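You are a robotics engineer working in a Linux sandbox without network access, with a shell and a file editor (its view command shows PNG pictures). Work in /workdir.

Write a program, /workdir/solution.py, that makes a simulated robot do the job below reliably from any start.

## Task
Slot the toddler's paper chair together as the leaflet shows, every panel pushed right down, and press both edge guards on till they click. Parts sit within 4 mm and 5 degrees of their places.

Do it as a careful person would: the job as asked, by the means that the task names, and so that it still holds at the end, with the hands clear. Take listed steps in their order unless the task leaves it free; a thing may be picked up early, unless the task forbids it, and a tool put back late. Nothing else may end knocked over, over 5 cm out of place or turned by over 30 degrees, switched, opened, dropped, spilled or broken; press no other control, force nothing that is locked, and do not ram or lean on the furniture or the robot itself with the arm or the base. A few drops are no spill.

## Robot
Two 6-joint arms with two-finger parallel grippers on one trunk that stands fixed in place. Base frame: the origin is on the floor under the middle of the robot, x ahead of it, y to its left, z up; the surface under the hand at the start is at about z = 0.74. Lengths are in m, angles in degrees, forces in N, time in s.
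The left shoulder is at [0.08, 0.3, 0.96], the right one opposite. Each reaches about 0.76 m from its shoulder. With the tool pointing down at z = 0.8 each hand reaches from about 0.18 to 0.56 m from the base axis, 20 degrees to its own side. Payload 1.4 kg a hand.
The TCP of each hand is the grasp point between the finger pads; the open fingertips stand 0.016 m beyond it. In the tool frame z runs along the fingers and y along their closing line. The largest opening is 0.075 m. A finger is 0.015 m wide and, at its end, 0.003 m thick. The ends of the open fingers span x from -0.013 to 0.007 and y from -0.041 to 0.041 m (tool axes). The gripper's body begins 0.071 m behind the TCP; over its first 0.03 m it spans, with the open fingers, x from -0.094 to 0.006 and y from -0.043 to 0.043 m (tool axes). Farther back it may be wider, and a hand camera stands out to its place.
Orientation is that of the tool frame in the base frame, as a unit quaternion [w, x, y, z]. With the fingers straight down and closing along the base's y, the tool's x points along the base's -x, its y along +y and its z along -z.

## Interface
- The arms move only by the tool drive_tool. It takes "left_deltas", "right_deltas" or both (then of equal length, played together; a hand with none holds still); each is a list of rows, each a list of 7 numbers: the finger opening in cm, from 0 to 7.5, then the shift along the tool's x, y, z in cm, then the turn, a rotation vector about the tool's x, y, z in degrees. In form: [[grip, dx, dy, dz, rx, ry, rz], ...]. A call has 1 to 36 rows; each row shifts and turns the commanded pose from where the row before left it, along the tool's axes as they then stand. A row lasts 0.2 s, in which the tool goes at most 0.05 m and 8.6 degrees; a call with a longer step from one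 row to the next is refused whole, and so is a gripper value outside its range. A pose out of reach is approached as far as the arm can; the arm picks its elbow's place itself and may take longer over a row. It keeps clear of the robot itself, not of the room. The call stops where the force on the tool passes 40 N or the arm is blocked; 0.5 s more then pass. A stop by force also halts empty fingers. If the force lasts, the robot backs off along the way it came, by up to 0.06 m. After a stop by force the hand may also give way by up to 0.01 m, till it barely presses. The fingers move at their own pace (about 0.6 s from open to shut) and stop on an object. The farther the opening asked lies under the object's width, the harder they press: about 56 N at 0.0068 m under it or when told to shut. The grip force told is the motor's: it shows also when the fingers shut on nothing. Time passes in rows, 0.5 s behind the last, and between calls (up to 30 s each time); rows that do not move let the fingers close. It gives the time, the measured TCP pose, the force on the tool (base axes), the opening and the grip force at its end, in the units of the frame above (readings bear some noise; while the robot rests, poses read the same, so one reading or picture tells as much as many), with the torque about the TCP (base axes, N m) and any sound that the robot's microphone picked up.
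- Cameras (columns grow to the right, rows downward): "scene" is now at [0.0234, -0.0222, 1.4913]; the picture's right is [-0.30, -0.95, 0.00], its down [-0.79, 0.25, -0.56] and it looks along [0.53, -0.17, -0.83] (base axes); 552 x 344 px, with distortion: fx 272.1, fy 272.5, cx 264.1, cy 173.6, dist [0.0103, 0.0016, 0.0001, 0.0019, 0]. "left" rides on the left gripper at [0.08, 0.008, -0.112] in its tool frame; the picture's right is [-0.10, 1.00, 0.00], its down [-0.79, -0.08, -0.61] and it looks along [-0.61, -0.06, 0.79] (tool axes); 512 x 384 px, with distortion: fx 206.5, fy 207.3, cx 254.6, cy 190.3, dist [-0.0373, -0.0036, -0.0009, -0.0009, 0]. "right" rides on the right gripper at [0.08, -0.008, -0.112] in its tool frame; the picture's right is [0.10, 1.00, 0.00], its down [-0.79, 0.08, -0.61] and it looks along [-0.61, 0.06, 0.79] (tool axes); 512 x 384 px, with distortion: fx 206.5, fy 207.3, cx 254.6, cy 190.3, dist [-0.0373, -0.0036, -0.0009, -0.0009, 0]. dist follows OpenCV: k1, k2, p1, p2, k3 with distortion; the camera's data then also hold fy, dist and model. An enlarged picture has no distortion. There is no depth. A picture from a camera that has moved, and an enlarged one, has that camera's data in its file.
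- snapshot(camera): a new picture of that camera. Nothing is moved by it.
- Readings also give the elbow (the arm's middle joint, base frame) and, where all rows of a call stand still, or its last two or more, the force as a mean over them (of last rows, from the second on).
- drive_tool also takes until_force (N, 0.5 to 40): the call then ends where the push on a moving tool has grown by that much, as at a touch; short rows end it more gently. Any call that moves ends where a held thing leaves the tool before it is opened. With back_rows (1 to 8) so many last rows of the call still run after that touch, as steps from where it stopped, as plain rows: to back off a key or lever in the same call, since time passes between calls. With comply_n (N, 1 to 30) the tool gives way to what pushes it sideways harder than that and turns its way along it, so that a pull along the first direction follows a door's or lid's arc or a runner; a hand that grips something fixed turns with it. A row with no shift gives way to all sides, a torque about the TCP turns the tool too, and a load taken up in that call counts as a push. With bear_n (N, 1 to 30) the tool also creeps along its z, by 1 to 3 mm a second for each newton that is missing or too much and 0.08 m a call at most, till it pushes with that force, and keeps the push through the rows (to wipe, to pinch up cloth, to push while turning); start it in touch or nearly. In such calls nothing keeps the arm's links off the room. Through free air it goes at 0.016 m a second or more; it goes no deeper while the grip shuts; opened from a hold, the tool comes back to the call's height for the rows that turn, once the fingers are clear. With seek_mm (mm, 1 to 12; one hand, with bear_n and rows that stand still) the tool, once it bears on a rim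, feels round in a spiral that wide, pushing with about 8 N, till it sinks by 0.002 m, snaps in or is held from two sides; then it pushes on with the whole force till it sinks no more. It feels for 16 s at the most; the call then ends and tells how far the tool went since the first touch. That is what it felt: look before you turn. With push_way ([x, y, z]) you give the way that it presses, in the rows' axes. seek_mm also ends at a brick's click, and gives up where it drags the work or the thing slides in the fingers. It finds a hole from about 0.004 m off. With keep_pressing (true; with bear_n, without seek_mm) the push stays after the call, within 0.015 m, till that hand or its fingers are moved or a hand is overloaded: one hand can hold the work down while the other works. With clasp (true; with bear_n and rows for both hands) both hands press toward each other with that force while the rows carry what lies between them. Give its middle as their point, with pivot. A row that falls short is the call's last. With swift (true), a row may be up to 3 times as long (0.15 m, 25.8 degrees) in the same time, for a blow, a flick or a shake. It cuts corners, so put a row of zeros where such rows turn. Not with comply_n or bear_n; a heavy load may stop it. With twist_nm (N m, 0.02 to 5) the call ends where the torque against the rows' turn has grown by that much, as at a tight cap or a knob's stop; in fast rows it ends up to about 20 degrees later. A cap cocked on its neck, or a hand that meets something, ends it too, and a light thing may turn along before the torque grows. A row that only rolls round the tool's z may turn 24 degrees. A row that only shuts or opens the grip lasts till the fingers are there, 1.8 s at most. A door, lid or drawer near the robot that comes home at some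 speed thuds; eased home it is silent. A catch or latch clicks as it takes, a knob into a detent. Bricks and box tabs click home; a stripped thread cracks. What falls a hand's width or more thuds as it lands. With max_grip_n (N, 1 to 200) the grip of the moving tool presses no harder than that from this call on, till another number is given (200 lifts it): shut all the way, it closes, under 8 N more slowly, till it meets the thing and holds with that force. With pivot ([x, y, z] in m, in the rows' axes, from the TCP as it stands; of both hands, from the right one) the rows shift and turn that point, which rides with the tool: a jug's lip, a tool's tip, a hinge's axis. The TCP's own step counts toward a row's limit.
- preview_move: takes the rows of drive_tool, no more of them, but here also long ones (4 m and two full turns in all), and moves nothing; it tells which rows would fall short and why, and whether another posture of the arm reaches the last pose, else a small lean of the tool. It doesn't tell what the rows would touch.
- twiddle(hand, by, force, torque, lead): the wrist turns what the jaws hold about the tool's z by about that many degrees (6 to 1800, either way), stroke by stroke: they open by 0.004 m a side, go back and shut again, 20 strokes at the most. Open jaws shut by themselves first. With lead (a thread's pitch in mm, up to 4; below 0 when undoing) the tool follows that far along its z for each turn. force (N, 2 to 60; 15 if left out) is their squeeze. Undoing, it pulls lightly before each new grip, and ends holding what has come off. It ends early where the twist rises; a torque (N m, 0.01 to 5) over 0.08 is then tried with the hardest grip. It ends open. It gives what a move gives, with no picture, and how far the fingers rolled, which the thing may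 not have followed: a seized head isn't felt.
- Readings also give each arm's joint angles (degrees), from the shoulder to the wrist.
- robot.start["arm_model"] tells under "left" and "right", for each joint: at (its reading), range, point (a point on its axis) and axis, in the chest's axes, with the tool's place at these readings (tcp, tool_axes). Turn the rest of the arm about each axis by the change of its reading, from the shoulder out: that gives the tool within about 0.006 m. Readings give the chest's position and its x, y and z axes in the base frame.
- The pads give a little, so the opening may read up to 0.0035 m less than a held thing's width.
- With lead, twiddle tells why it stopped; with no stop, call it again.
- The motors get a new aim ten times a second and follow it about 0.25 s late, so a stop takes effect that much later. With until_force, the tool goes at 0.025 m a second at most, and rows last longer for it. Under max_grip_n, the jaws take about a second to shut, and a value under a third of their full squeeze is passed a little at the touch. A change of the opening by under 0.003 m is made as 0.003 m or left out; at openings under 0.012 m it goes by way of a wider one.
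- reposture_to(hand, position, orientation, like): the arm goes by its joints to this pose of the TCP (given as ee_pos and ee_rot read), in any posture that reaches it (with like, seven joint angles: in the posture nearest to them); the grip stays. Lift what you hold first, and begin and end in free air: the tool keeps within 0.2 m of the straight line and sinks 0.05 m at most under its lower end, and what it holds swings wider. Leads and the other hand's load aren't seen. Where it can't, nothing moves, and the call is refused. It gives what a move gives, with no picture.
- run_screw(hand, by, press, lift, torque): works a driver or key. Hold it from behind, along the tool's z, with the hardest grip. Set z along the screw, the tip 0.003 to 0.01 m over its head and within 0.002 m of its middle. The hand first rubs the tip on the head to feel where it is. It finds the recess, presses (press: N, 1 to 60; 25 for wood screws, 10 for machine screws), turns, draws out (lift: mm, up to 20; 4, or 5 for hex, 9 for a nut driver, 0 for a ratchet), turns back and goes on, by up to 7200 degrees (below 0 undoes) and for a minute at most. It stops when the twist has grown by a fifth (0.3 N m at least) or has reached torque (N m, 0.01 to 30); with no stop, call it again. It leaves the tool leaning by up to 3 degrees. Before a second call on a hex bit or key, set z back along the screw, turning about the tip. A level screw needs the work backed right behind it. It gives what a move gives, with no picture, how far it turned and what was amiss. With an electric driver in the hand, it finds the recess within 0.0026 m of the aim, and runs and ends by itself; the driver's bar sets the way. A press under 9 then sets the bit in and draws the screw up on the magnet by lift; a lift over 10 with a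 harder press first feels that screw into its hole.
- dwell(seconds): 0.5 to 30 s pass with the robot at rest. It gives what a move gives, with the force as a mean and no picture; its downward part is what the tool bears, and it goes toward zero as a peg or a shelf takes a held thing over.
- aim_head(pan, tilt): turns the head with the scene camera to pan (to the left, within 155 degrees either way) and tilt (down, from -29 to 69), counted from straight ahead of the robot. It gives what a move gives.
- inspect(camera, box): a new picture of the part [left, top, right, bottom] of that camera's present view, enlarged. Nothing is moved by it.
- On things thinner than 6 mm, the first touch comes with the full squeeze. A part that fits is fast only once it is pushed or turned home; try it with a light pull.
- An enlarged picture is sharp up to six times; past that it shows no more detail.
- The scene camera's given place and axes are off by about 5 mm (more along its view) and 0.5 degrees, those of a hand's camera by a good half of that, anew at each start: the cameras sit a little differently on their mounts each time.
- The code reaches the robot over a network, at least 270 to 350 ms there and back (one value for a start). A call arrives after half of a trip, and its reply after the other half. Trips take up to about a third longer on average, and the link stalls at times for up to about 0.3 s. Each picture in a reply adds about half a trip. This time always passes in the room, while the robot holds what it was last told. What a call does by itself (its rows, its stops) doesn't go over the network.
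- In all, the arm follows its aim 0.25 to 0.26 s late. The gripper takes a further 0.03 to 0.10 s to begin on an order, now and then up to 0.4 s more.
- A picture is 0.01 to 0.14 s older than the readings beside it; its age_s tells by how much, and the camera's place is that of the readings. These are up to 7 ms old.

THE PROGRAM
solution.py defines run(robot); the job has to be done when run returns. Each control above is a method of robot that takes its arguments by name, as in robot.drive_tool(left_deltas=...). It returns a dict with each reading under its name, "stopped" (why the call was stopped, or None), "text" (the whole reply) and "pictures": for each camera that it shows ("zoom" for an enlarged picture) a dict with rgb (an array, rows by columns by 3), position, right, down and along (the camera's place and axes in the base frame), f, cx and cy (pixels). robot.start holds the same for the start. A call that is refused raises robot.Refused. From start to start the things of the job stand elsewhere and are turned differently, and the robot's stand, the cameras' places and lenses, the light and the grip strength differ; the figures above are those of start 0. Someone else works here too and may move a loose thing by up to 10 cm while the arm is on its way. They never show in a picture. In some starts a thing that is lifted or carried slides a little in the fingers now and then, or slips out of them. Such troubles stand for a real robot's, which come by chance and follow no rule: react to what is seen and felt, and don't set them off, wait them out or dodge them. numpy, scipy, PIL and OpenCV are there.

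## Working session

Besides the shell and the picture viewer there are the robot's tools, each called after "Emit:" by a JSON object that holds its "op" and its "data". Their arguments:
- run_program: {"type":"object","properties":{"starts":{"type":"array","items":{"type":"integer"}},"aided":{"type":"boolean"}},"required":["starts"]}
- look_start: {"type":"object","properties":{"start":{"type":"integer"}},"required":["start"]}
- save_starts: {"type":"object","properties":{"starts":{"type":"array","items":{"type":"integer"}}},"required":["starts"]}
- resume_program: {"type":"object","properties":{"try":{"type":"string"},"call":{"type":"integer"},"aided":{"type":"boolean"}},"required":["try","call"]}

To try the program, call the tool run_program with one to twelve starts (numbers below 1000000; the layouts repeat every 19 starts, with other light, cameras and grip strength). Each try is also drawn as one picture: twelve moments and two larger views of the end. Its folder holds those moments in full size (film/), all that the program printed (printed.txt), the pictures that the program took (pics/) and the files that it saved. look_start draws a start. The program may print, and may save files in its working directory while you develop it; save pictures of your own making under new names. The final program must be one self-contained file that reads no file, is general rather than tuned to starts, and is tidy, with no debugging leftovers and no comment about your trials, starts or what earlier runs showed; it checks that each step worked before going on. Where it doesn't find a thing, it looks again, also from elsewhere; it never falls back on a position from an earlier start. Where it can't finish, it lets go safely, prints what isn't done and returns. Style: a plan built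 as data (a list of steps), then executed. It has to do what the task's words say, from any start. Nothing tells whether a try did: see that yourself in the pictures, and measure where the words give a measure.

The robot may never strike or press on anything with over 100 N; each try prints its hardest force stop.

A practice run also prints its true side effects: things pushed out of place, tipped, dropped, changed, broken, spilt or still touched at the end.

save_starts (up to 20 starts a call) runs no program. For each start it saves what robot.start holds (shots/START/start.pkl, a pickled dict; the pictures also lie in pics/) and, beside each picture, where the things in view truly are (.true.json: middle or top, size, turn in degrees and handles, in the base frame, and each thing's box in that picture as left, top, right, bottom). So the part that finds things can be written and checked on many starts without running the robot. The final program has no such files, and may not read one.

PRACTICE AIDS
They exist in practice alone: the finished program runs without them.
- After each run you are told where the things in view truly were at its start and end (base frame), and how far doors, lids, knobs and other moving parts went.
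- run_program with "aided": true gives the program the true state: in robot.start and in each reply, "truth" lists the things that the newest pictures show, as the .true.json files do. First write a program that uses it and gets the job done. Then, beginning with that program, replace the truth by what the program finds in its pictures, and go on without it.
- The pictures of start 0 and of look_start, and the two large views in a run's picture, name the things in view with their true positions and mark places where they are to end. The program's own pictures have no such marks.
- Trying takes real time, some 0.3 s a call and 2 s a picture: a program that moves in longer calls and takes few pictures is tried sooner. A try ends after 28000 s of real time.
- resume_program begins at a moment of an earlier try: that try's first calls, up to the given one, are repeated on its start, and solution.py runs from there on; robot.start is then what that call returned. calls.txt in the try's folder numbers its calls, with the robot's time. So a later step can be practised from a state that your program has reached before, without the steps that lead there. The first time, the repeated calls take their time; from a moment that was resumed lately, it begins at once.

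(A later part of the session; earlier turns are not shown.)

```bash
cd /workdir/dev; cat src/40_arm.py src/50_hand.py
```

```text
# ---------------------------------------------------------------- arms

UPPER_ARM, FOREARM, WRIST, WRIST_MOTOR = 0.264, 0.2523, 0.074, 0.075
SHOULDER_OUT, ELBOW_BEND = 0.02, 13.76 * DEG
WRIST_TO_TCP = np.array([0.044, 0.0, 0.166])
JOINTS = [0, 1, 3, 4, 5, 6]
FINGER = [(15, 5, -9, 3), (5, 6, -16, 5), (-5, 6, -26, 8), (-15, 6, -35, 12), (-25, 6, -45, 15),
          (-35, 6, -55, 19), (-45, 7, -68, 23), (-55, 8, -90, 26), (-66, 8, -96, 26)]  # z, x, x, thickness


def hand_balls(opening):
    """Balls (x, y, z, radius) that fill the gripper; the fingers' come first."""
    balls = []
    for z, front, back, thick in FINGER:
        r = thick / 2
        for x in np.linspace(back + r, front - r, int((front - back) / max(thick, 9)) + 2):
            balls += [(x, s * (opening / MM / 2 + r), min(z, 15 - r), r) for s in (-1, 1)]
    balls += [(x, y, -83, 13) for x in (-83, -64, -44, -24, -5) for y in (-32, -11, 11, 32)]
    balls += [(-44, 0, z, 33) for z in (-115, -140, -166)] + [(-85, 0, -103, 16)]
    balls += [(x, 0, -119, 11) for x in (5, 25, 45, 65)] + [(86, 0, -115, 20)]
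    return np.array(balls) * MM


def hand_shape(opening):
    """The gripper as boxes, a little too large, to tell what it hides."""
    boxes = [((-100, 9), (-47, 47), (-97, -68)), ((-80, -10), (-34, 34), (-200, -97))]
    for (z0, *_), (z1, front, back, thick) in zip(FINGER, FINGER[1:]):
        half = opening / MM / 2
        boxes += [((back - 1, front + 1), sorted((s * (half - 1), s * (half + thick + 1))), (z1, z0 + 2)) for s in (-1, 1)]
    return Shape(boxes)


CAMERA_BOOM = Shape([((-10, 72), (-14, 14), (-127, -111)), ((70, 103), (-22, 22), (-132, -98))])
LINKS = [Shape([((-half, length / MM + 0.8 * half), (-half, half), (-half, half))])
         for length, half in ((UPPER_ARM, 62), (FOREARM, 48), (WRIST, 54), (WRIST_MOTOR, 38))]


class Arm:
    """Kinematics of one arm, for many poses at once."""

    def __init__(self, start, side):
        model = start["arm_model"][side]
        self.side, self.sign = side, 1 if side == "left" else -1
        points = np.array(model["point"]) @ np.array(start["chest axes"]) + start["chest position"]
        self.base = np.r_[points[0, :2], points[1, 2]]
        self.limits = np.array(model["range"])[JOINTS] * DEG

    def forward(self, q):
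        """Tool poses, and the places of shoulder, elbow, wrist, hand joint and that joint's motor."""
        q = np.atleast_2d(q)
        swing, tip = -self.sign * q[:, :1], q[:, 1:4].sum(1, keepdims=True)
        out = np.cos(swing) * X + np.sin(swing) * Y
        across = np.cross(Z, out)

        def way(angle):
            return np.sin(angle) * out + np.cos(angle) * Z

        shoulder = self.base + SHOULDER_OUT * out
        elbow = shoulder + UPPER_ARM * way(q[:, 1:2])
        wrist = elbow + FOREARM * way(q[:, 1:2] + q[:, 2:3] - ELBOW_BEND)
        hand = wrist + WRIST * way(tip)
        lean, roll = self.sign * (q[:, 4:5] - np.pi / 2), -self.sign * q[:, 5:]
        z = np.cos(lean) * way(tip) + np.sin(lean) * across
        plain = np.cross(across, way(tip))
        x = np.cos(roll) * plain + np.sin(roll) * np.cross(z, plain)
        T = np.tile(np.eye(4), (len(q), 1, 1))
        T[:, :3, :3] = np.stack([x, np.cross(z, x), z], axis=2)
        T[:, :3, 3] = hand + T[:, :3, :3] @ WRIST_TO_TCP
        return T, np.stack([shoulder, elbow, wrist, hand, hand - WRIST_MOTOR * plain], axis=1)

    def solve(self, T):
        """Joint angles for tool poses, and the room left to the nearest limit (degrees, or mm of reach)."""
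        T = np.reshape(T, (-1, 4, 4))
        x, z = T[:, :3, 0], T[:, :3, 2]
        hand = T[:, :3, 3] - T[:, :3, :3] @ WRIST_TO_TCP - self.base
        out = unit(hand * [1, 1, 0])
        across = np.cross(Z, out)
        tip = np.arctan2((z * out).sum(1), z[:, 2]) % (2 * np.pi)
        link = np.sin(tip)[:, None] * out + np.cos(tip)[:, None] * Z
        plain = np.cross(across, link)
        wrist = hand - WRIST * link - SHOULDER_OUT * out
        reach = np.linalg.norm(wrist, axis=1)
        bend = np.arccos(np.clip((reach ** 2 - UPPER_ARM ** 2 - FOREARM ** 2) / (2 * UPPER_ARM * FOREARM), -1, 1))
        lift = (np.arctan2((wrist * out).sum(1), wrist[:, 2])
                - np.arctan2(FOREARM * np.sin(bend), UPPER_ARM + FOREARM * np.cos(bend)))
        q = np.c_[-self.sign * np.arctan2(out[:, 1], out[:, 0]), lift, bend + ELBOW_BEND, tip - lift - bend - ELBOW_BEND,
                  np.pi / 2 + self.sign * np.arcsin(np.clip((z * across).sum(1), -1, 1)),
                  -self.sign * np.arctan2((x * np.cross(z, plain)).sum(1), (x * plain).sum(1))]
        room = np.minimum(q - self.limits[:, 0], self.limits[:, 1] - q) / DEG - [0, 0, 0, 0, 8, 0]
        return q, np.minimum(room.min(1), (UPPER_ARM + FOREARM - reach) / MM / 2)

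    def slopes(self, q):
        """How the tool shifts and turns, in its own axes, with each joint."""
        poses = self.forward(q + np.vstack([np.zeros(6), 1e-4 * np.eye(6)]))[0]
        return np.array([twist(poses[0], T) for T in poses[1:]]).T / 1e-4

    def link_balls(self, joints):
        """Balls along the links, from the places of the joints."""
        rows = [(0, 0.0, 60), (0, 0.35, 50), (0, 0.7, 55), (1, 0.0, 65), (1, 0.25, 50), (1, 0.5, 40), (1, 0.75, 38),
                (2, 0.0, 44), (2, 0.6, 48), (3, 0.55, 38), (3, 1.0, 40)]
        return (np.stack([joints[:, k] * (1 - s) + joints[:, k + 1] * s for k, s, _ in rows], axis=1),
                np.array([r for *_, r in rows]) * MM)

    def link_bodies(self, q):
        """The links as boxes, to tell what they hide."""
        joints = self.forward(q)[1][0]
        across = unit(np.cross(Z, joints[0] - self.base))
        return [Body("link", link, pose(np.c_[unit(b - a), across, np.cross(unit(b - a), across)], a))
                for a, b, link in zip(joints, joints[1:], LINKS)]


def clearance(centres, radii, bodies, far=0.04):
    """For each set of balls (sets, balls, 3): its least distance from the bodies, up to far."""
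    least = np.full(len(centres), far)
    low, high = centres.min((0, 1)) - radii.max() - far, centres.max((0, 1)) + radii.max() + far
    for body in bodies:
        corners = body.corners()
        if (corners.min(0) > high).any() or (corners.max(0) < low).any():
            continue
        local = apply(inverse(body.T), centres)
        hull = body.shape.hull
        sets, balls = np.nonzero((np.maximum(hull[0] - local, local - hull[1]).max(2) < radii + far))
        if len(sets):
            near = local[sets, balls][:, None]
            outside = np.maximum(body.shape.boxes[:, 0] - near, near - body.shape.boxes[:, 1])
            apart = np.linalg.norm(outside.clip(0), axis=2) + outside.max(2).clip(None, 0)
            np.minimum.at(least, sets, apart.min(1) - radii[balls])
    return least


def overlap(body, others):
    """The share of a body that lies within the outer bounds of others."""
    points = apply(body.T, body.shape.inside)
    return sum(np.mean(((local > other.shape.hull[0]) & (local < other.shape.hull[1])).all(1))
               for other in others for local in [apply(inverse(other.T), points)])


def carried(T, balls):
    """Where balls that ride on the tool are at each of its poses."""
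    return balls[:, :3] @ T[:, :3, :3].transpose(0, 2, 1) + T[:, None, :3, 3]


DOWNWARD = np.array([[-1.0, 0, 0], [0, 1, 0], [0, 0, -1]])


def top_grip(at, tilt, spin=0.0):
    """A tool pose in a part's axes: fingers down and closing along y, tipped toward x, spun about the vertical."""
    return pose(Z * spin, at) @ pose(-Y * tilt) @ pose(DOWNWARD)


# ---------------------------------------------------------------- hands

PARKED = np.array([-65.0, 10, 85, 70, 90, 0]) * DEG
STIFFNESS = np.array([80.0, 80, 80, 10, 10, 10])  # N m per radian
ROW_SHIFT, ROW_TURN = 0.046, 8.0 * DEG


class Trouble(Exception):
    """A step did not go as it should."""


class Unclear(Trouble):
    """The pictures do not show what they should."""


class Offsets:
    """Learns from pictures how the true joints and tool differ from their readings."""

    TOOL = spread(3, 0.4)

    def __init__(self, arm):
        self.arm, self.seen = arm, []
        self.postures, self.weights, self.tool = np.zeros((0, 6)), np.zeros((0, 6)), np.eye(4)

    def likeness(self, q, ages):
        apart = ((q[:, None] - self.postures) ** 2).sum(2)
        return DEG ** 2 * (2.0 ** 2 + 0.7 ** 2 * np.exp(-apart / 1.5) + 0.25 ** 2 * np.exp(-apart / 0.3 - ages / 2))

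    def joints(self, q):
        q = np.atleast_2d(q)
        return self.likeness(q, np.arange(len(self.postures))[::-1]) @ self.weights

    def true(self, q):
        """True tool poses and joint places at joint readings."""
        T, joints = self.arm.forward(q + self.joints(q))
        return T @ self.tool, joints

    def reading(self, T):
        """The joint readings at which the tool truly has these poses, and the room left to the limits."""
        true, room = self.arm.solve(T @ inverse(self.tool))
        q = true - self.joints(true - self.joints(true))
        return q, np.minimum(room, self.arm.solve(self.arm.forward(q)[0])[1])

    def doubt(self, T):
        """From 0 to 1: how unlike all postures seen so far the one for this pose is."""
        return np.linalg.norm(self.postures - self.reading(T)[0], axis=1).min(initial=1.2) / 1.2

    def learn(self, q, T, sigma):
        self.seen = self.seen[-39:] + [(q, T, sigma, self.arm.slopes(q))]
        postures, poses, sigmas, slopes = (np.array(column) for column in zip(*self.seen))
        count = len(postures)
        self.postures, self.weights, self.tool = postures, np.zeros((count, 6)), np.eye(4)
        alike = self.likeness(postures, abs(np.arange(count)[:, None] - np.arange(count)))
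        rows = slopes.reshape(-1, 6)
        gram = (rows @ rows.T * np.kron(alike, np.ones((6, 6))) + np.kron(np.ones((count, count)), np.diag(self.TOOL ** 2)))
        noise, pull = np.hypot(sigmas, spread(0.3, 0.08)).ravel() ** 2, np.zeros((count, 6))
        for _ in range(3):
            guess = self.arm.forward(postures + alike @ self.weights)[0] @ self.tool
            left = np.ravel([twist(A, B) for A, B in zip(guess, poses)]) - noise * pull.ravel()
            pull += np.linalg.solve(gram + np.diag(noise), left).reshape(count, 6)
            self.weights = np.einsum("nij,ni->nj", slopes, pull)
            self.tool = moved(np.eye(4), self.TOOL ** 2 * pull.sum(0))


class Hand:
    watching = None

    def __init__(self, cell, side):
        self.cell, self.side, self.arm = cell, side, Arm(cell.reading, side)
        self.offsets = Offsets(self.arm)
        self.command, self.opening = self.read(), min(0.075, self.tells("opening"))
        self.load, self.hold, self.width = None, None, 0.0
        picture = cell.reading["pictures"][side]
        self.camera = View(picture, inverse(self.command) @ camera_pose(picture))

    def tells(self, name):
        return self.cell.reading[f"{self.side}_{name}"]

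    def read(self):
        w, *v = self.tells("ee_rot")
        return pose(Rotation.from_quat([*v, w]).as_matrix(), self.tells("ee_pos"))

    def joints(self):
        return self.arm.solve(self.read())[0][0]

    def where(self):
        return self.offsets.true(self.joints())[0][0]

    def take(self, part, hold):
        self.load, self.hold, self.width, part.on = part, hold, float(self.tells("opening")), self
        part.T = self.where() @ hold

    def bodies(self, q=None):
        """Gripper, camera and links at these joint readings, or where they are now."""
        q = self.joints() if q is None else q
        T = self.offsets.true(q)[0][0]
        return [Body("hand", hand_shape(self.tells("opening")), T), Body("camera", CAMERA_BOOM, T),
                *self.arm.link_bodies(q + self.offsets.joints(q))]

    def bodies_at(self, *poses):
        return [body for q in self.offsets.reading(np.array(poses))[0] for body in self.bodies(q)]

    # ------------------------------------------------------------ moving

    def rows(self, postures):
        """Rows that lead the command through these joint readings, none of them too long."""
        rows = []
        for T in self.arm.forward(postures)[0]:
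            for count in range(int(max(np.linalg.norm(twist(self.command, T).reshape(2, 3), axis=1)
                                       / [0.049, 8.5 * DEG])) + 1, 0, -1):
                step = twist(self.command, T) / count
                self.command = moved(self.command, step)
                rows.append([self.opening * 100, *(step[:3] * 100).tolist(), *(step[3:] / DEG).tolist()])
        return rows

    def play(self, postures, **options):
        """Moves through joint readings. Returns why the move was stopped, if it was."""
        start, rows, self.watching = self.command, self.rows(postures), None
        for first in range(0, len(rows), 36):
            reply = self.cell.call("drive_tool", **{self.side + "_deltas": rows[first:first + 36]}, **options)
            if "row's line" in (reply["stopped"] or ""):
                way = twist(start, self.command)
                self.command = moved(start, way * (twist(start, self.read())[:3] @ way[:3] / max(way[:3] @ way[:3], 1e-9)).clip(0, 1))
                return reply["stopped"]
            if reply["stopped"] or "now the measured" in reply["text"] or "out of reach" in reply["text"]:
                self.command = self.read()
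                return reply["stopped"] or "out of reach"
        return None

    def aim(self):
        return self.arm.solve(self.command)[0][0]

    def grip(self, opening, **options):
        self.opening = float(opening)
        self.play(self.aim(), **options)
        return self.tells("opening")

    def straight(self, T, speed=0.1, onward=False, **options):
        """Takes the tool along a line to a true pose; onward keeps the lead that the command has over it."""
        lead = (self.aim() - self.joints()) * onward
        start = self.offsets.true(self.aim() - lead)[0][0]
        way = twist(start, T)
        count = int(max(np.linalg.norm(way[:3]) / speed * 5, np.linalg.norm(way[3:]) / ROW_TURN * 1.5)) + 1
        postures, room = self.offsets.reading(np.array([moved(start, way * k / count) for k in range(1, count + 1)]))
        if room.min() < -1:
            raise Trouble(f"the {self.side} arm cannot reach there")
        return self.play(postures + lead, **options)

    def leaning(self, q, force):
        """The command at which the joints' springs push the tool with a force."""
        return q + self.arm.slopes(q)[:3].T @ (force @ self.arm.forward(q)[0][0, :3, :3]) / STIFFNESS

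    def push(self, force):
        """Pushes for a moment on something that holds the tool up."""
        rest = self.aim()
        way = np.linspace(rest, self.leaning(self.joints(), force), int(np.linalg.norm(force) / 5) + 4)
        way = way[np.cumprod(self.arm.solve(self.arm.forward(way)[0])[1] > -1) > 0]
        self.play(np.vstack([way[1:], way[-1:], way[::-1], rest]))

    def withdraw(self, way, **options):
        """Shifts the tool till the readings show it, however hard the command pressed it against something."""
        goal = shift(way) @ self.where()
        for _ in range(3):
            if self.straight(goal, **options):
                return
            if (goal - self.where())[:3, 3] @ unit(way) < 0.012:
                return self.take_up_lag()
            self.command = self.read()

    def take_up_lag(self):
        """In free air the command cannot be far from the readings, whatever it was taken to be."""
        lag = twist(self.command, self.read())
        self.command = moved(self.command, lag * np.clip(np.linalg.norm(lag * [1, 1, 1, 0.2, 0.2, 0.2]) / 0.012, 0.1, 1))

    def settle(self, T, within=1.0 * MM):
        """Makes up for the joints' friction till the readings put the tool at a true pose."""
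        goal = self.offsets.reading(T)[0][0]
        for _ in range(4):
            off = twist(self.where(), T)
            if np.linalg.norm(off * [1, 1, 0.5, 0.1, 0.1, 0.1]) < within:
                break
            self.play(self.aim() + goal - self.joints())

    def paced(self, corners):
        """Joint readings along a path, one per row, slow at its ends."""
        fine = np.vstack([np.linspace(a, b, 40) for a, b in zip(corners, corners[1:])])
        T = self.arm.forward(fine)[0]
        turns = Rotation.from_matrix(T[:-1, :3, :3].transpose(0, 2, 1) @ T[1:, :3, :3]).magnitude()
        rows = np.max([np.linalg.norm(np.diff(T[:, :3, 3], axis=0), axis=1) / ROW_SHIFT, turns / ROW_TURN,
                       abs(np.diff(fine, axis=0)).max(1) / (10 * DEG)], axis=0)
        gone = np.r_[0, np.cumsum(rows)]
        steps = np.r_[0.5, np.ones(int(gone[-1])), 0.5]
        marks = np.cumsum(steps) * gone[-1] / steps.sum()
        return np.array([np.interp(marks, gone, joint) for joint in fine.T]).T

    def travel(self, goal, opening=None):
        """Goes round everything to joint readings or to a true pose."""
        if goal.ndim == 2:
            (goal,), (room,) = self.offsets.reading(goal)
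            if room < -1:
                raise Trouble(f"the {self.side} arm cannot reach there")
        self.opening = self.opening if opening is None else opening
        self.take_up_lag()
        stopped = self.play(self.paced(self.route(self.aim(), goal)))
        if stopped:
            raise Trouble(f"the {self.side} arm was stopped on its way: {stopped}")
        self.take_up_lag()

    def parked(self):
        return abs(self.aim() - PARKED).max() < 0.1

    def park(self):
        if not self.parked():
            self.travel(PARKED)

    # ------------------------------------------------------------ keeping clear

    def room(self, q, obstacles, balls):
        """How far links, and balls that ride on the tool, keep from the obstacles at these joint readings."""
        T, joints = self.offsets.true(q)
        links, radii = self.arm.link_balls(joints)
        riding = carried(T, balls)
        own = np.linalg.norm(riding[:, ::3, None] - links[:, None, :7], axis=3) - balls[::3, 3, None] - radii[:7]
        ahead = ((joints[:, 3] - joints[:, 0]) * unit(joints[:, 0] - self.arm.base)).sum(1)
        return np.min([clearance(riding, balls[:, 3], obstacles), clearance(links, radii, obstacles),
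                       own.min((1, 2)) + 0.01, ahead - 0.07], axis=0)

    def ease(self, *stations):
        """For candidate tool poses at several stations, each given with an opening and its obstacles:
        the least room to limits (degrees) and obstacles (mm). The fingertips may come closer."""
        least = np.full(len(stations[0][0]), 12.0)
        for poses, opening, obstacles in stations:
            q, room = self.offsets.reading(poses)
            least, balls = np.minimum(least, room), hand_balls(opening)
            balls[balls[:, 2] > -0.03, 3] -= 10 * MM
            hopeful = np.flatnonzero(least > -3)
            for some in np.array_split(hopeful, len(hopeful) // 100 + 1) if len(hopeful) else ():
                least[some] = np.minimum(least[some], self.room(q[some], obstacles, balls) / MM)
        return least

    def route(self, start, goal):
        """Corners of a clear path between two joint readings, found by two trees that grow toward each other."""
        obstacles = self.cell.obstacles(self)
        balls = hand_balls(max(self.opening, self.tells("opening")))
        if self.load:
            riding = self.load.shape.balls
            balls = np.vstack([balls, np.c_[apply(self.hold, riding[:, :3]), riding[:, 3]]])
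        ends = np.array([start, goal])
        at_ends = self.room(ends, obstacles, balls) - 2 * MM
        random = np.random.default_rng(0)

        def reached(a, b):
            """The last clear posture on the way from a to b."""
            q = np.linspace(a, b, int(np.linalg.norm((b - a) * [1, 1, 1, 0.7, 0.6, 0.4]) / 0.04) + 2)
            needed = (at_ends + 0.03 * np.linalg.norm(q[:, None] - ends, axis=2)).min(1).clip(None, 0.03)
            for first in range(0, len(q), 10):
                blocked = self.room(q[first:first + 10], obstacles, balls) < needed[first:first + 10]
                if blocked.any():
                    return q[max(0, first + blocked.argmax() - 1)]
            return b

        def grow(tree, toward):
            path = min(tree, key=lambda p: np.linalg.norm(p[-1] - toward))
            end = reached(path[-1], toward)
            if end is toward or np.linalg.norm(end - path[-1]) > 0.05:
                path = path + [end]
                tree.append(path)
            return path

        trees, target = [[[start]], [[goal]]], goal
        for turn in range(600):
            near = grow(trees[turn % 2], target)
            far = grow(trees[1 - turn % 2], near[-1])
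            if far[-1] is near[-1]:
                break
            target = ends[random.integers(2)] + (goal - start) * random.uniform(-0.4, 0.4) + [0, -0.15, -0.1, 0.1, 0, 0]
            target += random.normal(size=6) * min(0.7, 0.15 + turn / 150)
            target = target.clip(*(self.arm.limits + np.outer([5, 55, 22, 5, 15, 5], [DEG, 0]) - [0, 6 * DEG]).T)
        else:
            raise Trouble(f"the {self.side} arm finds no clear way")
        path = (near + far[::-1])[::-1 if turn % 2 else 1]
        path = [start] + [b for a, b in zip(path, path[1:]) if b is not a]
        for _ in range(24):
            if len(path) < 3:
                break
            first, last = np.sort(random.choice(len(path) - 1, 2, replace=False))
            a, b = (path[k] + (path[k + 1] - path[k]) * s for k, s in zip((first, last), random.uniform(-0.5, 1.5, 2).clip(0, 1)))
            if reached(a, b) is b:
                path = path[:first + 1] + [a, b] + path[last + 1:]
        return path
```

```bash
cd /workdir/dev; cat src/60_cell.py
```

```text
# ---------------------------------------------------------------- what stands where

TABLE_TOP = 0.74
HEAD_AIMS = (0, 53), (8, 58), (-6, 50)
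ON_TABLE = spread([2, 2, 0.3], [0.05, 0.05, 0.4])
IN_HAND = spread([3, 2, 3], [0.6, 2.5, 0.6]), spread([3, 2, 3], [2.2, 2.5, 1])  # thin things, wide things
TABLE = Body("table", Shape([((-300, 1500), (-1500, 1500), (640, 740))]), np.eye(4))
TRUNK = Body("trunk", Shape([((-300, 170), (-450, 450), (640, 862)), ((-300, 10), (-70, 70), (640, 1600)),
                             ((-300, 80), (-110, 110), (1400, 1600))]), np.eye(4))
RACK = [("rear bar", BAR, 0, -119, "brown"), ("front bar", BAR, 0, -85, "brown"),  # panels in the stand's axes
        ("right rib", RIB, 40, -51, "brown"), ("middle rib", RIB, 40, -17, "brown"), ("left rib", RIB, 40, 17, "brown"),
        ("yellow slat", SLAT, 0, 51, "yellow"), ("green slat", SLAT, 0, 85, "green"), ("red slat", SLAT, 0, 119, "red")]
SHAPES = {"channel": CHANNEL, **{name: shape for name, shape, *_ in RACK}}


class Cell:
    """The robot and everything on its table."""

    def __init__(self, robot):
        self.robot, self.reading = robot, dict(robot.start)
        self.left, self.right = self.hands = Hand(self, "left"), Hand(self, "right")
        self.head_fix, self.wide = np.eye(4), None
        self.frame = Body("frame", FRAME, shift(Z * TABLE_TOP))
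        self.stand = Body("stand", STAND, shift(Z * TABLE_TOP), "grey")
        self.things = [self.frame, self.stand, *self.racked()]
        self.beyond, self.heard = [], ""

    def call(self, control, **arguments):
        try:
            reply = getattr(self.robot, control)(**arguments)
        except self.robot.Refused as refusal:
            raise Trouble(f"{control} was refused: {refusal}") from None
        self.reading.update(reply)
        self.heard += str(reply.get("heard") or "")
        for hand in self.hands:
            if hand.load:
                hand.load.T = hand.where() @ hand.hold
                if hand.tells("opening") < hand.width - 3.5 * MM:
                    part, part.on, hand.load, hand.command = hand.load, None, None, hand.read()
                    raise Trouble(f"the {part.name} slipped out of the {hand.side} hand")
        return reply

    def racked(self):
        """The panels as the stand holds them."""
        return [Body(name, shape, self.stand.T @ shift([x * MM, y * MM, PLATE * MM - shape.hull[0, 2]]), colour, self.stand)
                for name, shape, x, y, colour in RACK]

    def waiting(self, name):
        """The parts of this name that are not in the chair yet."""
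        parts = [body for body in self.things if body.name == name and body.on is not self.frame]
        if not parts:
            raise Trouble(f"the {name} is not found")
        return parts

    def placed(self, name, place):
        """The part of this name that was let go at a place in the chair, if there is one."""
        return next((part for part in self.group(self.frame) if part.name == name
                     and np.linalg.norm((part.T - self.frame.T @ place)[:2, 3]) < 0.02), None)

    def group(self, body):
        return [body] + [part for part in self.things if part.on is body]

    def other(self, hand):
        return self.right if hand is self.left else self.left

    def fixtures(self, but=None):
        return [TABLE, TRUNK, *self.beyond, *(body for body in self.things if body is not but)]

    def obstacles(self, hand):
        return self.fixtures(hand.load) + self.other(hand).bodies()

    def make_way(self, hand):
        """Parks the other hand."""
        self.other(hand).park()

    # ------------------------------------------------------------ pictures

    def head_view(self, points=None):
        """The scene camera's picture, enlarged on these points if any are given."""
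        if points is None:
            picture = self.call("snapshot", camera="scene")["pictures"]["scene"]
        else:
            picture = self.call("inspect", camera="scene", box=self.wide.box_round(points, 6))["pictures"]["zoom"]
        return View(picture, camera_pose(picture) @ self.head_fix, self.left.bodies() + self.right.bodies())

    def hand_view(self, hand, points=None):
        if points is None:
            picture = self.call("snapshot", camera=hand.side)["pictures"][hand.side]
        else:
            box = hand.camera.box_round(apply(inverse(hand.where()), points), 2.5)
            picture = self.call("inspect", camera=hand.side, box=box)["pictures"]["zoom"]
        covers = hand.bodies()[:1] + self.other(hand).bodies()
        return View(picture, hand.where() @ inverse(hand.read()) @ camera_pose(picture), covers)

    def observe(self, hand, points, loose=(), detail=None, apart=None):
        """Corrects the places of a hand, its load and the things around from new pictures, and returns these.

        The scene camera is enlarged on points, the hand's on detail. loose pairs parts with how far they may be off;
        apart is a part that is left out of it.
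        """
        near = [self.hand_view(hand)] + ([] if detail is None else [self.hand_view(hand, detail)])
        views = near + [self.head_view(points)]
        known = [b for b in self.things if b is not apart]
        standing = [b for b in known if b.on is not hand]
        tool = Body("tool", None, hand.where())
        held = [hand.load] if hand.load else []
        freedoms = [Freedom(self.group(b), b.T, ON_TABLE) for b in standing if not b.on]
        for freedom in freedoms[:2]:
            members = [b for b in freedom.members if b is not apart]
            if agreement(views[-1:], members, self.things)[1] > 100:
                if match(freedom, views[-1:], members, self.things, (0.9, 4), 0.68) < (0.55 if members[1:] else 0.45):
                    raise Unclear(f"the {members[0].name} is not where it was")
        doubt = hand.offsets.doubt(tool.T)
        freedoms.append(Freedom([tool, *near, *(v.covers[0] for v in near), *held], tool.T, spread(3 + 5 * doubt, 0.9 + 1.4 * doubt)))
        match(freedoms[-1], near, standing, self.things, (1, 1.6, 2.6), 0.66)
        singles = [Freedom([part], part.T, sigma) for part, sigma in loose]
        for single in singles:
            match(single, views, single.members, self.things, (1, 2.5), 0.66)
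        for part in held:
            singles.append(Freedom([part], tool.T, IN_HAND[hand.width > 0.02]))
            plain = agreement(views[-1:], held, self.things)[1] > 45
            match(singles[-1], views, held, self.things, (0.4, 1, 2.5) if plain else (0.1, 1, 2.5), 0.8 if plain else 0.5)
        sigmas = refine(freedoms + singles, views, known, self.things, (3, 3, 2, 2, 2, 2))
        share, count = agreement(near, standing, self.things)
        if share > 0.52 and count >= 20:
            hand.offsets.learn(hand.joints(), tool.T, sigmas[len(freedoms) - 1])
        elif count >= 100:
            raise Unclear(f"the {hand.side} hand's camera does not show what it should")
        self.note_holds()
        return views

    def note_holds(self):
        for hand in self.hands:
            if hand.load:
                hand.hold = inverse(hand.where()) @ hand.load.T

    def measure(self, hand, part, sigma, points, detail):
        """Fits a part to the pictures of an idle hand and of the head. Returns the share of its edges that agree."""
        views = self.observe(hand, points, (), detail, part)
        share = match(Freedom([part], part.T, sigma), views, [part], self.things, (0.3, 1, 1.8), 0.8)
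        if part.shape is SLAT:
            slide(views[-1], part, self.things)
            share = match(Freedom([part], part.T, sigma), views, [part], self.things, (0.3,), 0.8)
        self.note_holds()
        print("   measured", round(share, 2), ["%.2f/%d" % agreement([v], [part], self.things) for v in views])
        return share

    # ------------------------------------------------------------ finding things

    def find(self, body, xs, ys, yaws):
        """Finds the frame or the stand, with all that is slotted into it. Returns the view that shows it."""
        group = self.group(body)

        def candidates():
            if self.beyond:
                yield body.T, 0.68
            yield from ((T, 0.55) for T in itertools.islice(sweep(self.wide, group, xs, ys, yaws * DEG), 4))

        for T, enough in candidates():
            freedom = Freedom(group, body.T, ON_TABLE)
            freedom.move_to(T)
            view = self.head_view(np.vstack([member.corners() for member in group]))
            before, fine = view.T, Freedom(group, body.T, spread([6, 6, 0.1], [0.01, 0.01, 1.5]))
            search(fine, [view], group)
            refine([fine, Freedom([view], view.T, self.head_spread())], [view], group)
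            if agreement([view], group, self.things if self.beyond else group)[0] > enough:
                view.T = before
                return view
            Freedom(group, body.T, ON_TABLE).move_to(freedom.home)
        if self.beyond and group == [self.stand]:
            return self.head_view(body.corners())
        raise Unclear(f"the {body.name} is not found")

    def head_spread(self):
        return spread([4, 4, 7], 0.4) * (0.1 if self.beyond else 1)

    def find_furniture(self):
        """Finds frame and stand, and levels the scene camera by them."""
        views = [self.find(self.frame, np.arange(0.28, 0.7, 0.008), np.arange(-0.28, 0.3, 0.008), np.arange(-42, 43, 3))]
        views.append(self.find(self.stand, np.arange(0.26, 0.7, 0.01), self.frame.T[1, 3] + np.arange(0.22, 0.5, 0.006),
                               np.arange(-27, 28, 3)))
        before = views[0].T
        freedoms = [Freedom(self.group(b), b.T, spread([8, 8, 0.1], [0.01, 0.01, 1.5])) for b in (self.frame, self.stand)]
        freedoms.append(Freedom(views, before, self.head_spread()))
        refine(freedoms, views, self.group(self.frame) + self.group(self.stand), reaches=(7, 6, 5, 4, 3, 2, 2, 2))
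        self.head_fix = self.head_fix @ inverse(before) @ views[0].T
        self.wide.T = self.wide.T @ inverse(before) @ views[0].T

    def find_panels(self):
        """Looks in the stand for the panels that have been lost from a hand."""
        for panel in self.racked():
            if not any(body.name == panel.name for body in self.things):
                view = self.head_view(panel.corners())
                freedom = Freedom([panel], panel.T, spread([12, 2, 1], [3, 0.5, 0.5]))
                if match(freedom, [view], [panel], self.things, (1, 2), 0.85) > 0.65:
                    self.things.append(panel)

    def channels_missing(self):
        return len(CHANNEL_X) - sum(body.shape is CHANNEL for body in self.things)

    def find_channels(self):
        """Finds the channels that still lie to the right of the frame."""
        probe = Body("channel", CHANNEL, shift(Z * (TABLE_TOP + PLATE * MM - CHANNEL.hull[0, 2])))
        top = np.array(list(itertools.product(np.linspace(-135, 135, 10), (-15, 0, 15), [26.5]))) * MM
        self.wide.blank("brown", self.things, probe.corners()[:, 2].max())
        places = sweep(self.wide, [probe], np.arange(0.24, 0.7, 0.008), np.arange(-0.75, self.frame.T[1, 3] - 0.1, 0.005),
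                       np.arange(-45, 46, 3) * DEG, self.things[:], top)
        found = []
        for T in itertools.islice((T for T in places if overlap(Body("channel", CHANNEL, T), found) < 0.3), 10):
            channel = Body("channel", CHANNEL, T)
            view = self.head_view(channel.corners())
            freedom = Freedom([channel], T @ shift(Z * CHANNEL.hull[1, 2]), spread([6, 5, 2], [5, 0.4, 2]))
            search(freedom, [view], [channel], self.things, 900)
            refine([freedom], [view], [channel], self.things)
            print("   channel", channel.T[:3, 3].round(3), "%.2f/%d" % agreement([view], [channel], self.things), "%.2f/%d" % agreement([view], [channel], self.things, True))
            if overlap(channel, found) < 0.05 and agreement([view], [channel], self.things)[0] > 0.6:
                found.append(channel)
                self.things.append(channel)
            if not self.channels_missing():
                break

    def survey(self):
        """With both arms parked: finds everything that is not in a hand, with the head turned otherwise if need be."""
        for aim in HEAD_AIMS:
            self.call("aim_head", pan=aim[0], tilt=aim[1])
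            self.wide = self.head_view()
            self.things = [b for b in self.things if b.on or b in (self.frame, self.stand)]
            try:
                self.find_furniture()
            except Unclear:
                if aim == HEAD_AIMS[-1]:
                    raise
                continue
            self.find_panels()
            if self.channels_missing():
                self.find_channels()
            if not self.channels_missing():
                break
        self.beyond = self.beyond or self.unknown_ground()

    def unknown_ground(self):
        """Boxes that keep the arms from whatever else stands behind the channels or left of the stand."""
        back = max(channel.corners()[:, 0].max() for channel in self.waiting("channel")) / MM + 30
        side, left = (f(b.corners()[:, 1]) / MM for f, b in ((np.min, self.frame), (np.max, self.stand)))
        return [Body("beyond", Shape([box]), np.eye(4)) for box in (((back, 1200), (-900, side - 30), (740, 1010)),
                                                                  ((100, 1200), (left + 50, 1200), (740, 870)))]

    def open_view(self):
        """Raises both hands and swings them out of the scene camera's way."""
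        rows = {}
        for hand in self.hands:
            raised = hand.arm.solve(shift(Z * 0.12) @ hand.command)[0][0]
            rows[hand.side + "_deltas"] = hand.rows(hand.paced([hand.aim(), raised, PARKED]))
        length = max(map(len, rows.values()))
        self.call("drive_tool", **{k: r + [[r[-1][0], 0, 0, 0, 0, 0, 0]] * (length - len(r)) for k, r in rows.items()})
```

```bash
cd /workdir/dev; cat src/70_panels.py
```

```text
# ---------------------------------------------------------------- slotting parts in from above

HALF_TURN = pose(Z * np.pi)
ALONG, ACROSS = 0, 1
PANEL_SPREAD = spread([3, 1, 0.5], [1.5, 0.3, 0.4])
SEATED_SPREAD = spread([1.2, 0.8, 5], [1.0, 1.5, 0.3])


class Kind:
    """How a kind of part is taken from above and slotted in (mm)."""

    def __init__(self, side, width, opening, depth, spots, catches=(), release=-1, grip=200, loose=PANEL_SPREAD):
        self.side, self.spots, self.grip, self.loose = side, spots, grip, loose
        self.width, self.opening, self.depth, self.release = (v * MM for v in (width, opening, depth, release))
        self.catches = np.array(catches) * MM


KINDS = {BAR: Kind("left", 6, 26, 8, (-90, -76, -44, -30, -16, 16, 30, 44, 76, 90), (90, 45)),
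         RIB: Kind("left", 6, 26, 8, (-75, -25, 25, 75), (70, 35)),
         SLAT: Kind("left", 6, 26, 6, range(-120, 121, 15)),
         FRAME: Kind("left", 6, 26, 8, (-58.5, -8.5), loose=ON_TABLE),
         CHANNEL: Kind("right", 48, 63, -3, range(-120, 121, 15), (47, 22), 15, 30, spread([4, 3, 1.5], [3, 0.4, 1.5]))}


def raised(T, height):
    return shift(Z * height) @ T


def upright(part):
    """A part's pose if it were stood up straight about the middle of its top."""
    top = Z * part.shape.hull[1, 2]
    return pose(np.cross(part.T[:3, 1], part.T[:3, 1] * [1, 1, 0]), apply(part.T, top)) @ pose(part.T[:3, :3]) @ shift(-top)


def top_grips(shape):
    """Candidate tool poses on a part's top edge, and what each costs."""
    kind = KINDS[shape]
    options = list(itertools.product(kind.spots, range(-35, 61, 5), (0, 180)))
    grips = np.array([top_grip([0, 0, 0], tilt * DEG, spin * DEG) for _, tilt, spin in options])
    grips[:, :3, 3] = [(spot * MM, 0, shape.hull[1, 2] - kind.depth) for spot, *_ in options]
    balls = hand_balls(kind.width)
    balls = balls[balls[:, 2] < -0.07]
    balls[-1, 3] += 0.015
    free = clearance(carried(grips, balls), balls[:, 3], [Body("part", shape, np.eye(4))]) > 4 * MM
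    return grips[free], np.array([abs(spot) / 40 + abs(tilt) / 25 for spot, tilt, _ in options])[free]


def plan_top_grip(cell, part, place):
    """The best grip for taking a part and slotting it in: its ease, and the tool's pose on the part."""
    kind = KINDS[part.shape]
    hand = getattr(cell, kind.side)
    obstacles, (grips, costs) = cell.fixtures(part), top_grips(part.shape)
    if abs(part.T[2, 1]) > 3 * DEG:
        grips, costs = np.vstack([grips, inverse(part.T) @ upright(part) @ grips]), np.r_[costs, costs + 3]
    poses = part.T @ grips
    taking = hand.ease((poses, kind.opening, obstacles), (raised(poses, 0.1), kind.opening, []))
    grips, costs, taking = grips[taking > -3], costs[taking > -3], taking[taking > -3]
    best = [(-99, -99, None)]
    for way in (place, place @ HALF_TURN) if len(grips) else ():
        poses = cell.frame.T @ way @ grips
        ease = np.minimum(taking, hand.ease((raised(poses, kind.release), kind.width + 0.012, obstacles),
                                            (raised(poses, kind.catches[0] + 0.025), kind.width, obstacles)))
        k = (ease - costs * (ease > 4) * 0.7 - 4 * (ease <= 4)).argmax()
        best.append((ease[k] - 0.7 * costs[k], ease[k], grips[k]))
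    return max(best, key=lambda option: option[0])[1:]


def get_bearings(cell, hand, over):
    """Before a hand's first job: looks down on things from high above, to learn how far its readings are off."""
    if not hand.offsets.seen:
        middle = over.T[:3, 3]
        options = np.array(list(itertools.product((0, 0.04, 0.08, 0.12), (0, 0.04), (0, 10, 20, 30))))
        poses = np.array([top_grip([min(middle[0], 0.48) - back, middle[1], 0.96 + up], tilt * DEG) for back, up, tilt in options])
        q, room = hand.offsets.reading(poses)
        ease = np.minimum(room, hand.room(q, cell.obstacles(hand), hand_balls(0.075)) / MM - 30)
        hand.travel(poses[(ease.clip(None, 5) - options @ [20, 20, 0.08]).argmax()])
        cell.observe(hand, over.corners())


def look(cell, hand, points, loose=(), detail=None):
    """Looks with a hand's own camera and the head's, and makes sure that the parts in question are there."""
    views = cell.observe(hand, points, loose, detail)
    for part in [part for part, _ in loose] + ([hand.load] if hand.load else []):
        share, count = agreement(views, [part], cell.things)
        ends, end_count = agreement(views, [part], cell.things, ends_only=True)
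        slid = part.shape is CHANNEL and not part.on and end_count >= 8 and ends < 0.5
        if share < (0.4 if part is hand.load else 0.5) or count < 8 or slid:
            raise Unclear(f"the {part.name} is not where it was")


def close_in(hand, goal, look_anew, within=3 * MM):
    """Looks and corrects till the tool truly stands at the pose that goal() gives."""
    for _ in range(4):
        look_anew()
        off = np.linalg.norm(twist(hand.where(), goal()) * [1, 1, 1, 0.14, 0.14, 0.14])
        if off > within:
            hand.straight(goal())
        hand.settle(goal(), within / 3)
        if off < 2 * within:
            return
    raise Trouble(f"the {hand.side} hand does not come to rest in its place")


def post_watcher(cell, hand, spot, busy=()):
    """Takes an idle hand to where its camera looks across the chair at a spot in it, clear of the busy bodies."""
    if np.array_equal(hand.watching, spot):
        return
    random, count, target = np.random.default_rng(0), 5000, apply(cell.frame.T, spot)
    aside = random.uniform((-0.15, 0.13, 0.02), (0.03, 0.42, 0.22), (count, 3)) * [1, hand.arm.sign, 1]
    eyes, distances = apply(cell.frame.T, spot + aside), np.linalg.norm(aside, axis=1)
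    sights = unit(target - eyes)
    rays = unit(hand.camera.rays(random.uniform((0.22, 0.15), (0.78, 0.3), (count, 2)) * hand.camera.size))
    turns = (Rotation.from_rotvec(sights * random.uniform(-np.pi, np.pi, (count, 1)))
             * Rotation.from_rotvec(unit(np.cross(rays, sights)) * np.arccos((rays * sights).sum(1, keepdims=True))))
    poses = np.tile(np.eye(4), (count, 1, 1))
    poses[:, :3, :3], poses[:, :3, 3] = turns.as_matrix(), eyes - turns.apply(hand.camera.T[:3, 3])
    q, room = hand.offsets.reading(poses)
    costs = (7 * abs(aside[:, 0]) / distances + 8 * distances + 3 * abs(aside[:, 2] / distances - 0.45)
             + 0.5 * np.linalg.norm(q - hand.joints(), axis=1) + 100 * (room < 6))
    best = np.argsort(costs)[:min(300, (room >= 6).sum())]
    if len(best):
        best = best[hand.room(q[best], [*cell.obstacles(hand), *busy], hand_balls(hand.opening)) > 0.035][:20]
    if not len(best):
        raise Trouble(f"the {hand.side} hand finds no place to watch from")
    posts = apply(cell.frame.T, [(spot[0], y, spot[2]) for y in (-0.14, -0.1, 0.1, 0.14)])
    beside = apply(cell.frame.T, spot + np.outer((-0.017, 0.017), X))
    landmarks = apply(cell.frame.T, FRAME.middle[FRAME.middle[:, 2] > SEAT * MM])
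    for k in best:
        own = hand.bodies(q[k])
        shown = hand.camera.holds(hand.camera.project(apply(inverse(poses[k]), landmarks)))
        costs[k] += (8 * hidden(beside, eyes[k], [*busy]).mean() + 2 * hidden(posts, cell.wide.T[:3, 3], own).sum()
                     - 3 * (shown & ~hidden(landmarks, eyes[k], [own[0], *busy])).mean())
    k = best[costs[best].argmin()]
    print("   watch", hand.side, (aside[k] / MM).round(), (q[k] / DEG).round(), round(costs[k], 1), len(best))
    hand.travel(q[k])
    hand.watching = spot


def reach_for(hand, part, T):
    """Takes the open fingers round a part, or back again if they do not get there freely."""
    start = hand.where()
    way = (T - start)[:3, 3]
    if hand.straight(T, until_force=12) or (T - hand.where())[:3, 3] @ unit(way) > 0.009:
        hand.straight(start)
        raise Trouble(f"the {hand.side} hand met something on its way to the {part.name}")
    hand.settle(T, 1.5 * MM)


def close_on(hand, part, width, force):
    """Shuts the fingers on a part. Returns its pose in the tool as it was before."""
    hold, opening = inverse(hand.where()) @ part.T, hand.opening
    if abs(hand.grip(0, max_grip_n=force) - width + MM) > 3.6 * MM:
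        hand.grip(opening)
        raise Trouble(f"the {hand.side} hand did not close on the {part.name}")
    return hold


def grasp_from_above(cell, hand, part, grip):
    """Closes a hand on a part's top edge, and returns the part's pose in the tool."""
    kind = KINDS[part.shape]

    def above(height):
        return raised(part.T @ grip, height)

    def look_anew():
        look(cell, hand, part.corners(), [(part, kind.loose)])

    hand.travel(above(0.05 + 0.025 * hand.offsets.doubt(above(0))), kind.opening)
    close_in(hand, lambda: above(0.04), look_anew, 6 * MM)
    reach_for(hand, part, above(0))
    if not part.on:
        look_anew()
    return centred(close_on(hand, part, kind.width, kind.grip), kind.width)


def take_from_above(cell, hand, part, grip):
    hand.take(part, grasp_from_above(cell, hand, part, grip))
    hand.straight(raised(hand.where(), 0.1), 0.15)
    cell.observe(hand, part.corners())


def centred(hold, width):
    """A part's pose in the tool once the fingers have closed on it. They square only what is thin."""
    across = hold[:3, abs(hold[1, :3]).argmax()]
    if width < 0.02:
        hold, across = pose(np.cross(across, Y * np.sign(across[1]))) @ hold, Y
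    return shift(Y * (across @ (Z * 0.008 - hold[:3, 3])) / across[1]) @ hold


def let_go(hand, on, by=0.012):
    part = hand.load
    hand.load, part.on = None, on
    hand.grip(min(0.075, hand.tells("opening") + by))


def holding(cell, hand, place, height=0.0):
    """The tool pose at which a hand holds its load so high above a place in the chair."""
    return raised(cell.frame.T @ place @ inverse(hand.hold), height)


def lower_in(cell, hand, place, catches, release, look_anew, within=3 * MM):
    """Lowers the held part into its slots in stages, to release above its place.

    catches are the heights at which it can come down on a rim, each with the axis along which it is then likely off.
    There it is lifted a little, looked at and tried beside that spot.
    """
    part, beside, top = hand.load, np.zeros(3), catches[0][0]

    def above(height):
        return holding(cell, hand, place @ shift(beside), height)

    def lower(height):
        hand.straight(above(height), onward=True)
        print("   lowered", round(height / MM), (twist(cell.frame.T @ place, part.T) * [1e3, 1e3, 1e3, 57, 57, 57]).round(1))
        return twist(cell.frame.T @ place @ shift(beside), part.T)[:3]

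    def passes(catch):
        goal = max(catch - 0.014, release)
        if hand.where()[2, 3] > above(catch + 0.009)[2, 3] and np.linalg.norm(lower(catch + 0.006)[:2]) > within / 2.5:
            lower(catch + 0.003)
        return any(lower(goal)[2] < max(goal + 0.004, catch - 0.007) for _ in range(2))

    hand.travel(shift(-cell.frame.T[:3, 0] * 0.01) @ above(top + 0.03 + 0.015 * hand.offsets.doubt(above(top))))
    close_in(hand, lambda: above(top + 0.014), look_anew, within)
    for catch, axis in catches:
        nudges = iter((0, 1, -1, 2, -2))
        while not passes(catch):
            hand.straight(above(catch + 0.014))
            nudge = next(nudges, None)
            if nudge is None:
                hand.straight(above(top + 0.02))
                raise Trouble(f"the {part.name} does not go into its slots")
            look_anew()
            beside[axis] = nudge * within
            hand.settle(above(catch + 0.014), within / 3)
    if catches[-1][0] - 0.014 > release + MM:
        lower(release)


def height_off(cell, part, place):
    """How far a part stands above or below its place, at its worst corner."""
    return abs(part.corners() - apply(cell.frame.T @ place, part.shape.corners))[:, 2].max()


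def look_at_seat(cell, hand, part, place):
    """Finds a part that was let go at a place. Returns the share of its edges that agree."""
    views = cell.observe(hand, around(cell, part))
    return match(Freedom([part], part.T, SEATED_SPREAD), views, [part], cell.things, (0.3, 1, 3), 0.8)


def press_down(cell, part, place):
    """Presses with closed fingers on the top of a part, toward its higher end. Returns the hand that did it."""
    options = list(itertools.product((0, 25, 75, 100), (-20, -10, 0, 10, 20, 30, 65, 75, 85), (90, -90)))
    top, end = part.shape.hull[1, 2], np.sign(part.T[2, 0]) or 1
    best_spot = 100 if abs(part.T[2, 0]) > DEG else 0
    touches = np.array([top_grip([end * spot * MM, 0, top], tilt * DEG, spin * DEG)
                        @ shift([0.002, 0, -0.015] if tilt < 45 else [-0.005, 0, -0.007]) for spot, tilt, spin in options])
    poses, costs = part.T @ touches, np.array([abs(tilt) / 30 + abs(spot - best_spot) / 40 for spot, tilt, _ in options])
    ease = np.array([hand.ease((raised(poses, 0.04), 0, []), (poses, 0, cell.fixtures(part))) for hand in cell.hands])
    h, k = np.unravel_index((ease - costs * (ease > 4) - 8 * (ease <= 4)).argmax(), ease.shape)
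    if ease[h, k] < 0:
        raise Trouble(f"the top of the {part.name} cannot be reached")
    hand, touch = cell.hands[h], inverse(cell.frame.T) @ poses[k]
    cell.make_way(hand)
    hand.travel(raised(poses[k], 0.04), 0)
    close_in(hand, lambda: raised(cell.frame.T @ touch, 0.02), lambda: look(cell, hand, around(cell, part)))
    for height in (0.008, -0.006):
        hand.straight(raised(cell.frame.T @ touch, height), onward=True)
    hand.push(-8 * Z)
    hand.withdraw(Z * 0.045)
    return hand


def see_home(cell, hand, part, place, find=look_at_seat, mend=press_down):
    """Makes sure that a part is right down in its slots."""
    for _ in range(4):
        part.T = cell.frame.T @ place
        share = find(cell, hand, part, place)
        print("   seated", round(share, 2), (twist(cell.frame.T @ place, part.T) * [1e3, 1e3, 1e3, 57, 57, 57]).round(1))
        if share < 0.5:
            raise Unclear(f"the {part.name} is not seen in its place")
        if height_off(cell, part, place) < 3 * MM:
            return
        hand = mend(cell, part, place)
    raise Trouble(f"the {part.name} does not go right down")


def fetch(cell, hand, parts, place):
    """Takes the handiest of these parts from above."""
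    cell.make_way(hand)
    get_bearings(cell, hand, parts[0].on or parts[len(parts) // 2])
    (ease, grip), part = max(((plan_top_grip(cell, part, place), part) for part in parts),
                             key=lambda option: min(option[0][0], 6) + 100 * option[1].T[1, 3])
    if ease < 0:
        raise Trouble(f"the {part.name} cannot be reached")
    print("   grip", round(ease), round(grip[0, 3] / MM), round(np.arcsin(grip[0, 2]) / DEG), round(np.arcsin(grip[1, 2]) / DEG))
    take_from_above(cell, hand, part, grip)


def slot_in(cell, name, place):
    """Lowers a cross bar, rib or channel into its slots."""
    kind = KINDS[SHAPES[name]]
    hand = getattr(cell, kind.side)
    if not cell.placed(name, place):
        if not hand.load:
            fetch(cell, hand, cell.waiting(name), place)
        part = hand.load
        ways = np.array([place, place @ HALF_TURN])
        poses = cell.frame.T @ ways @ inverse(hand.hold)
        way = ways[hand.ease((raised(poses, kind.release), kind.width, cell.fixtures(part)), (raised(poses, 0.07), kind.width, [])).argmax()]
        lower_in(cell, hand, way, list(zip(kind.catches, (ACROSS, ALONG))), kind.release, lambda: look(cell, hand, around(cell, part)))
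        let_go(hand, cell.frame)
        part.T = cell.frame.T @ place
        hand.straight(raised(hand.where(), 0.05))
    see_home(cell, hand, cell.placed(name, place), place)


def around(cell, part):
    """Points that the scene camera should take in to show a part and the chair under it."""
    seat = list(itertools.product((-0.148, 0.148), (-0.125, 0.125), [SEAT * MM - 0.04]))
    return np.vstack([part.corners(), apply(cell.frame.T, seat)])


def cube_round(point, reach=0.03):
    return point + reach * np.array(list(itertools.product((-1, 1), repeat=3)))


def in_chair(x, y, z, turn=0):
    return pose(Z * turn * DEG, np.array([x, y, z]) * MM)
```

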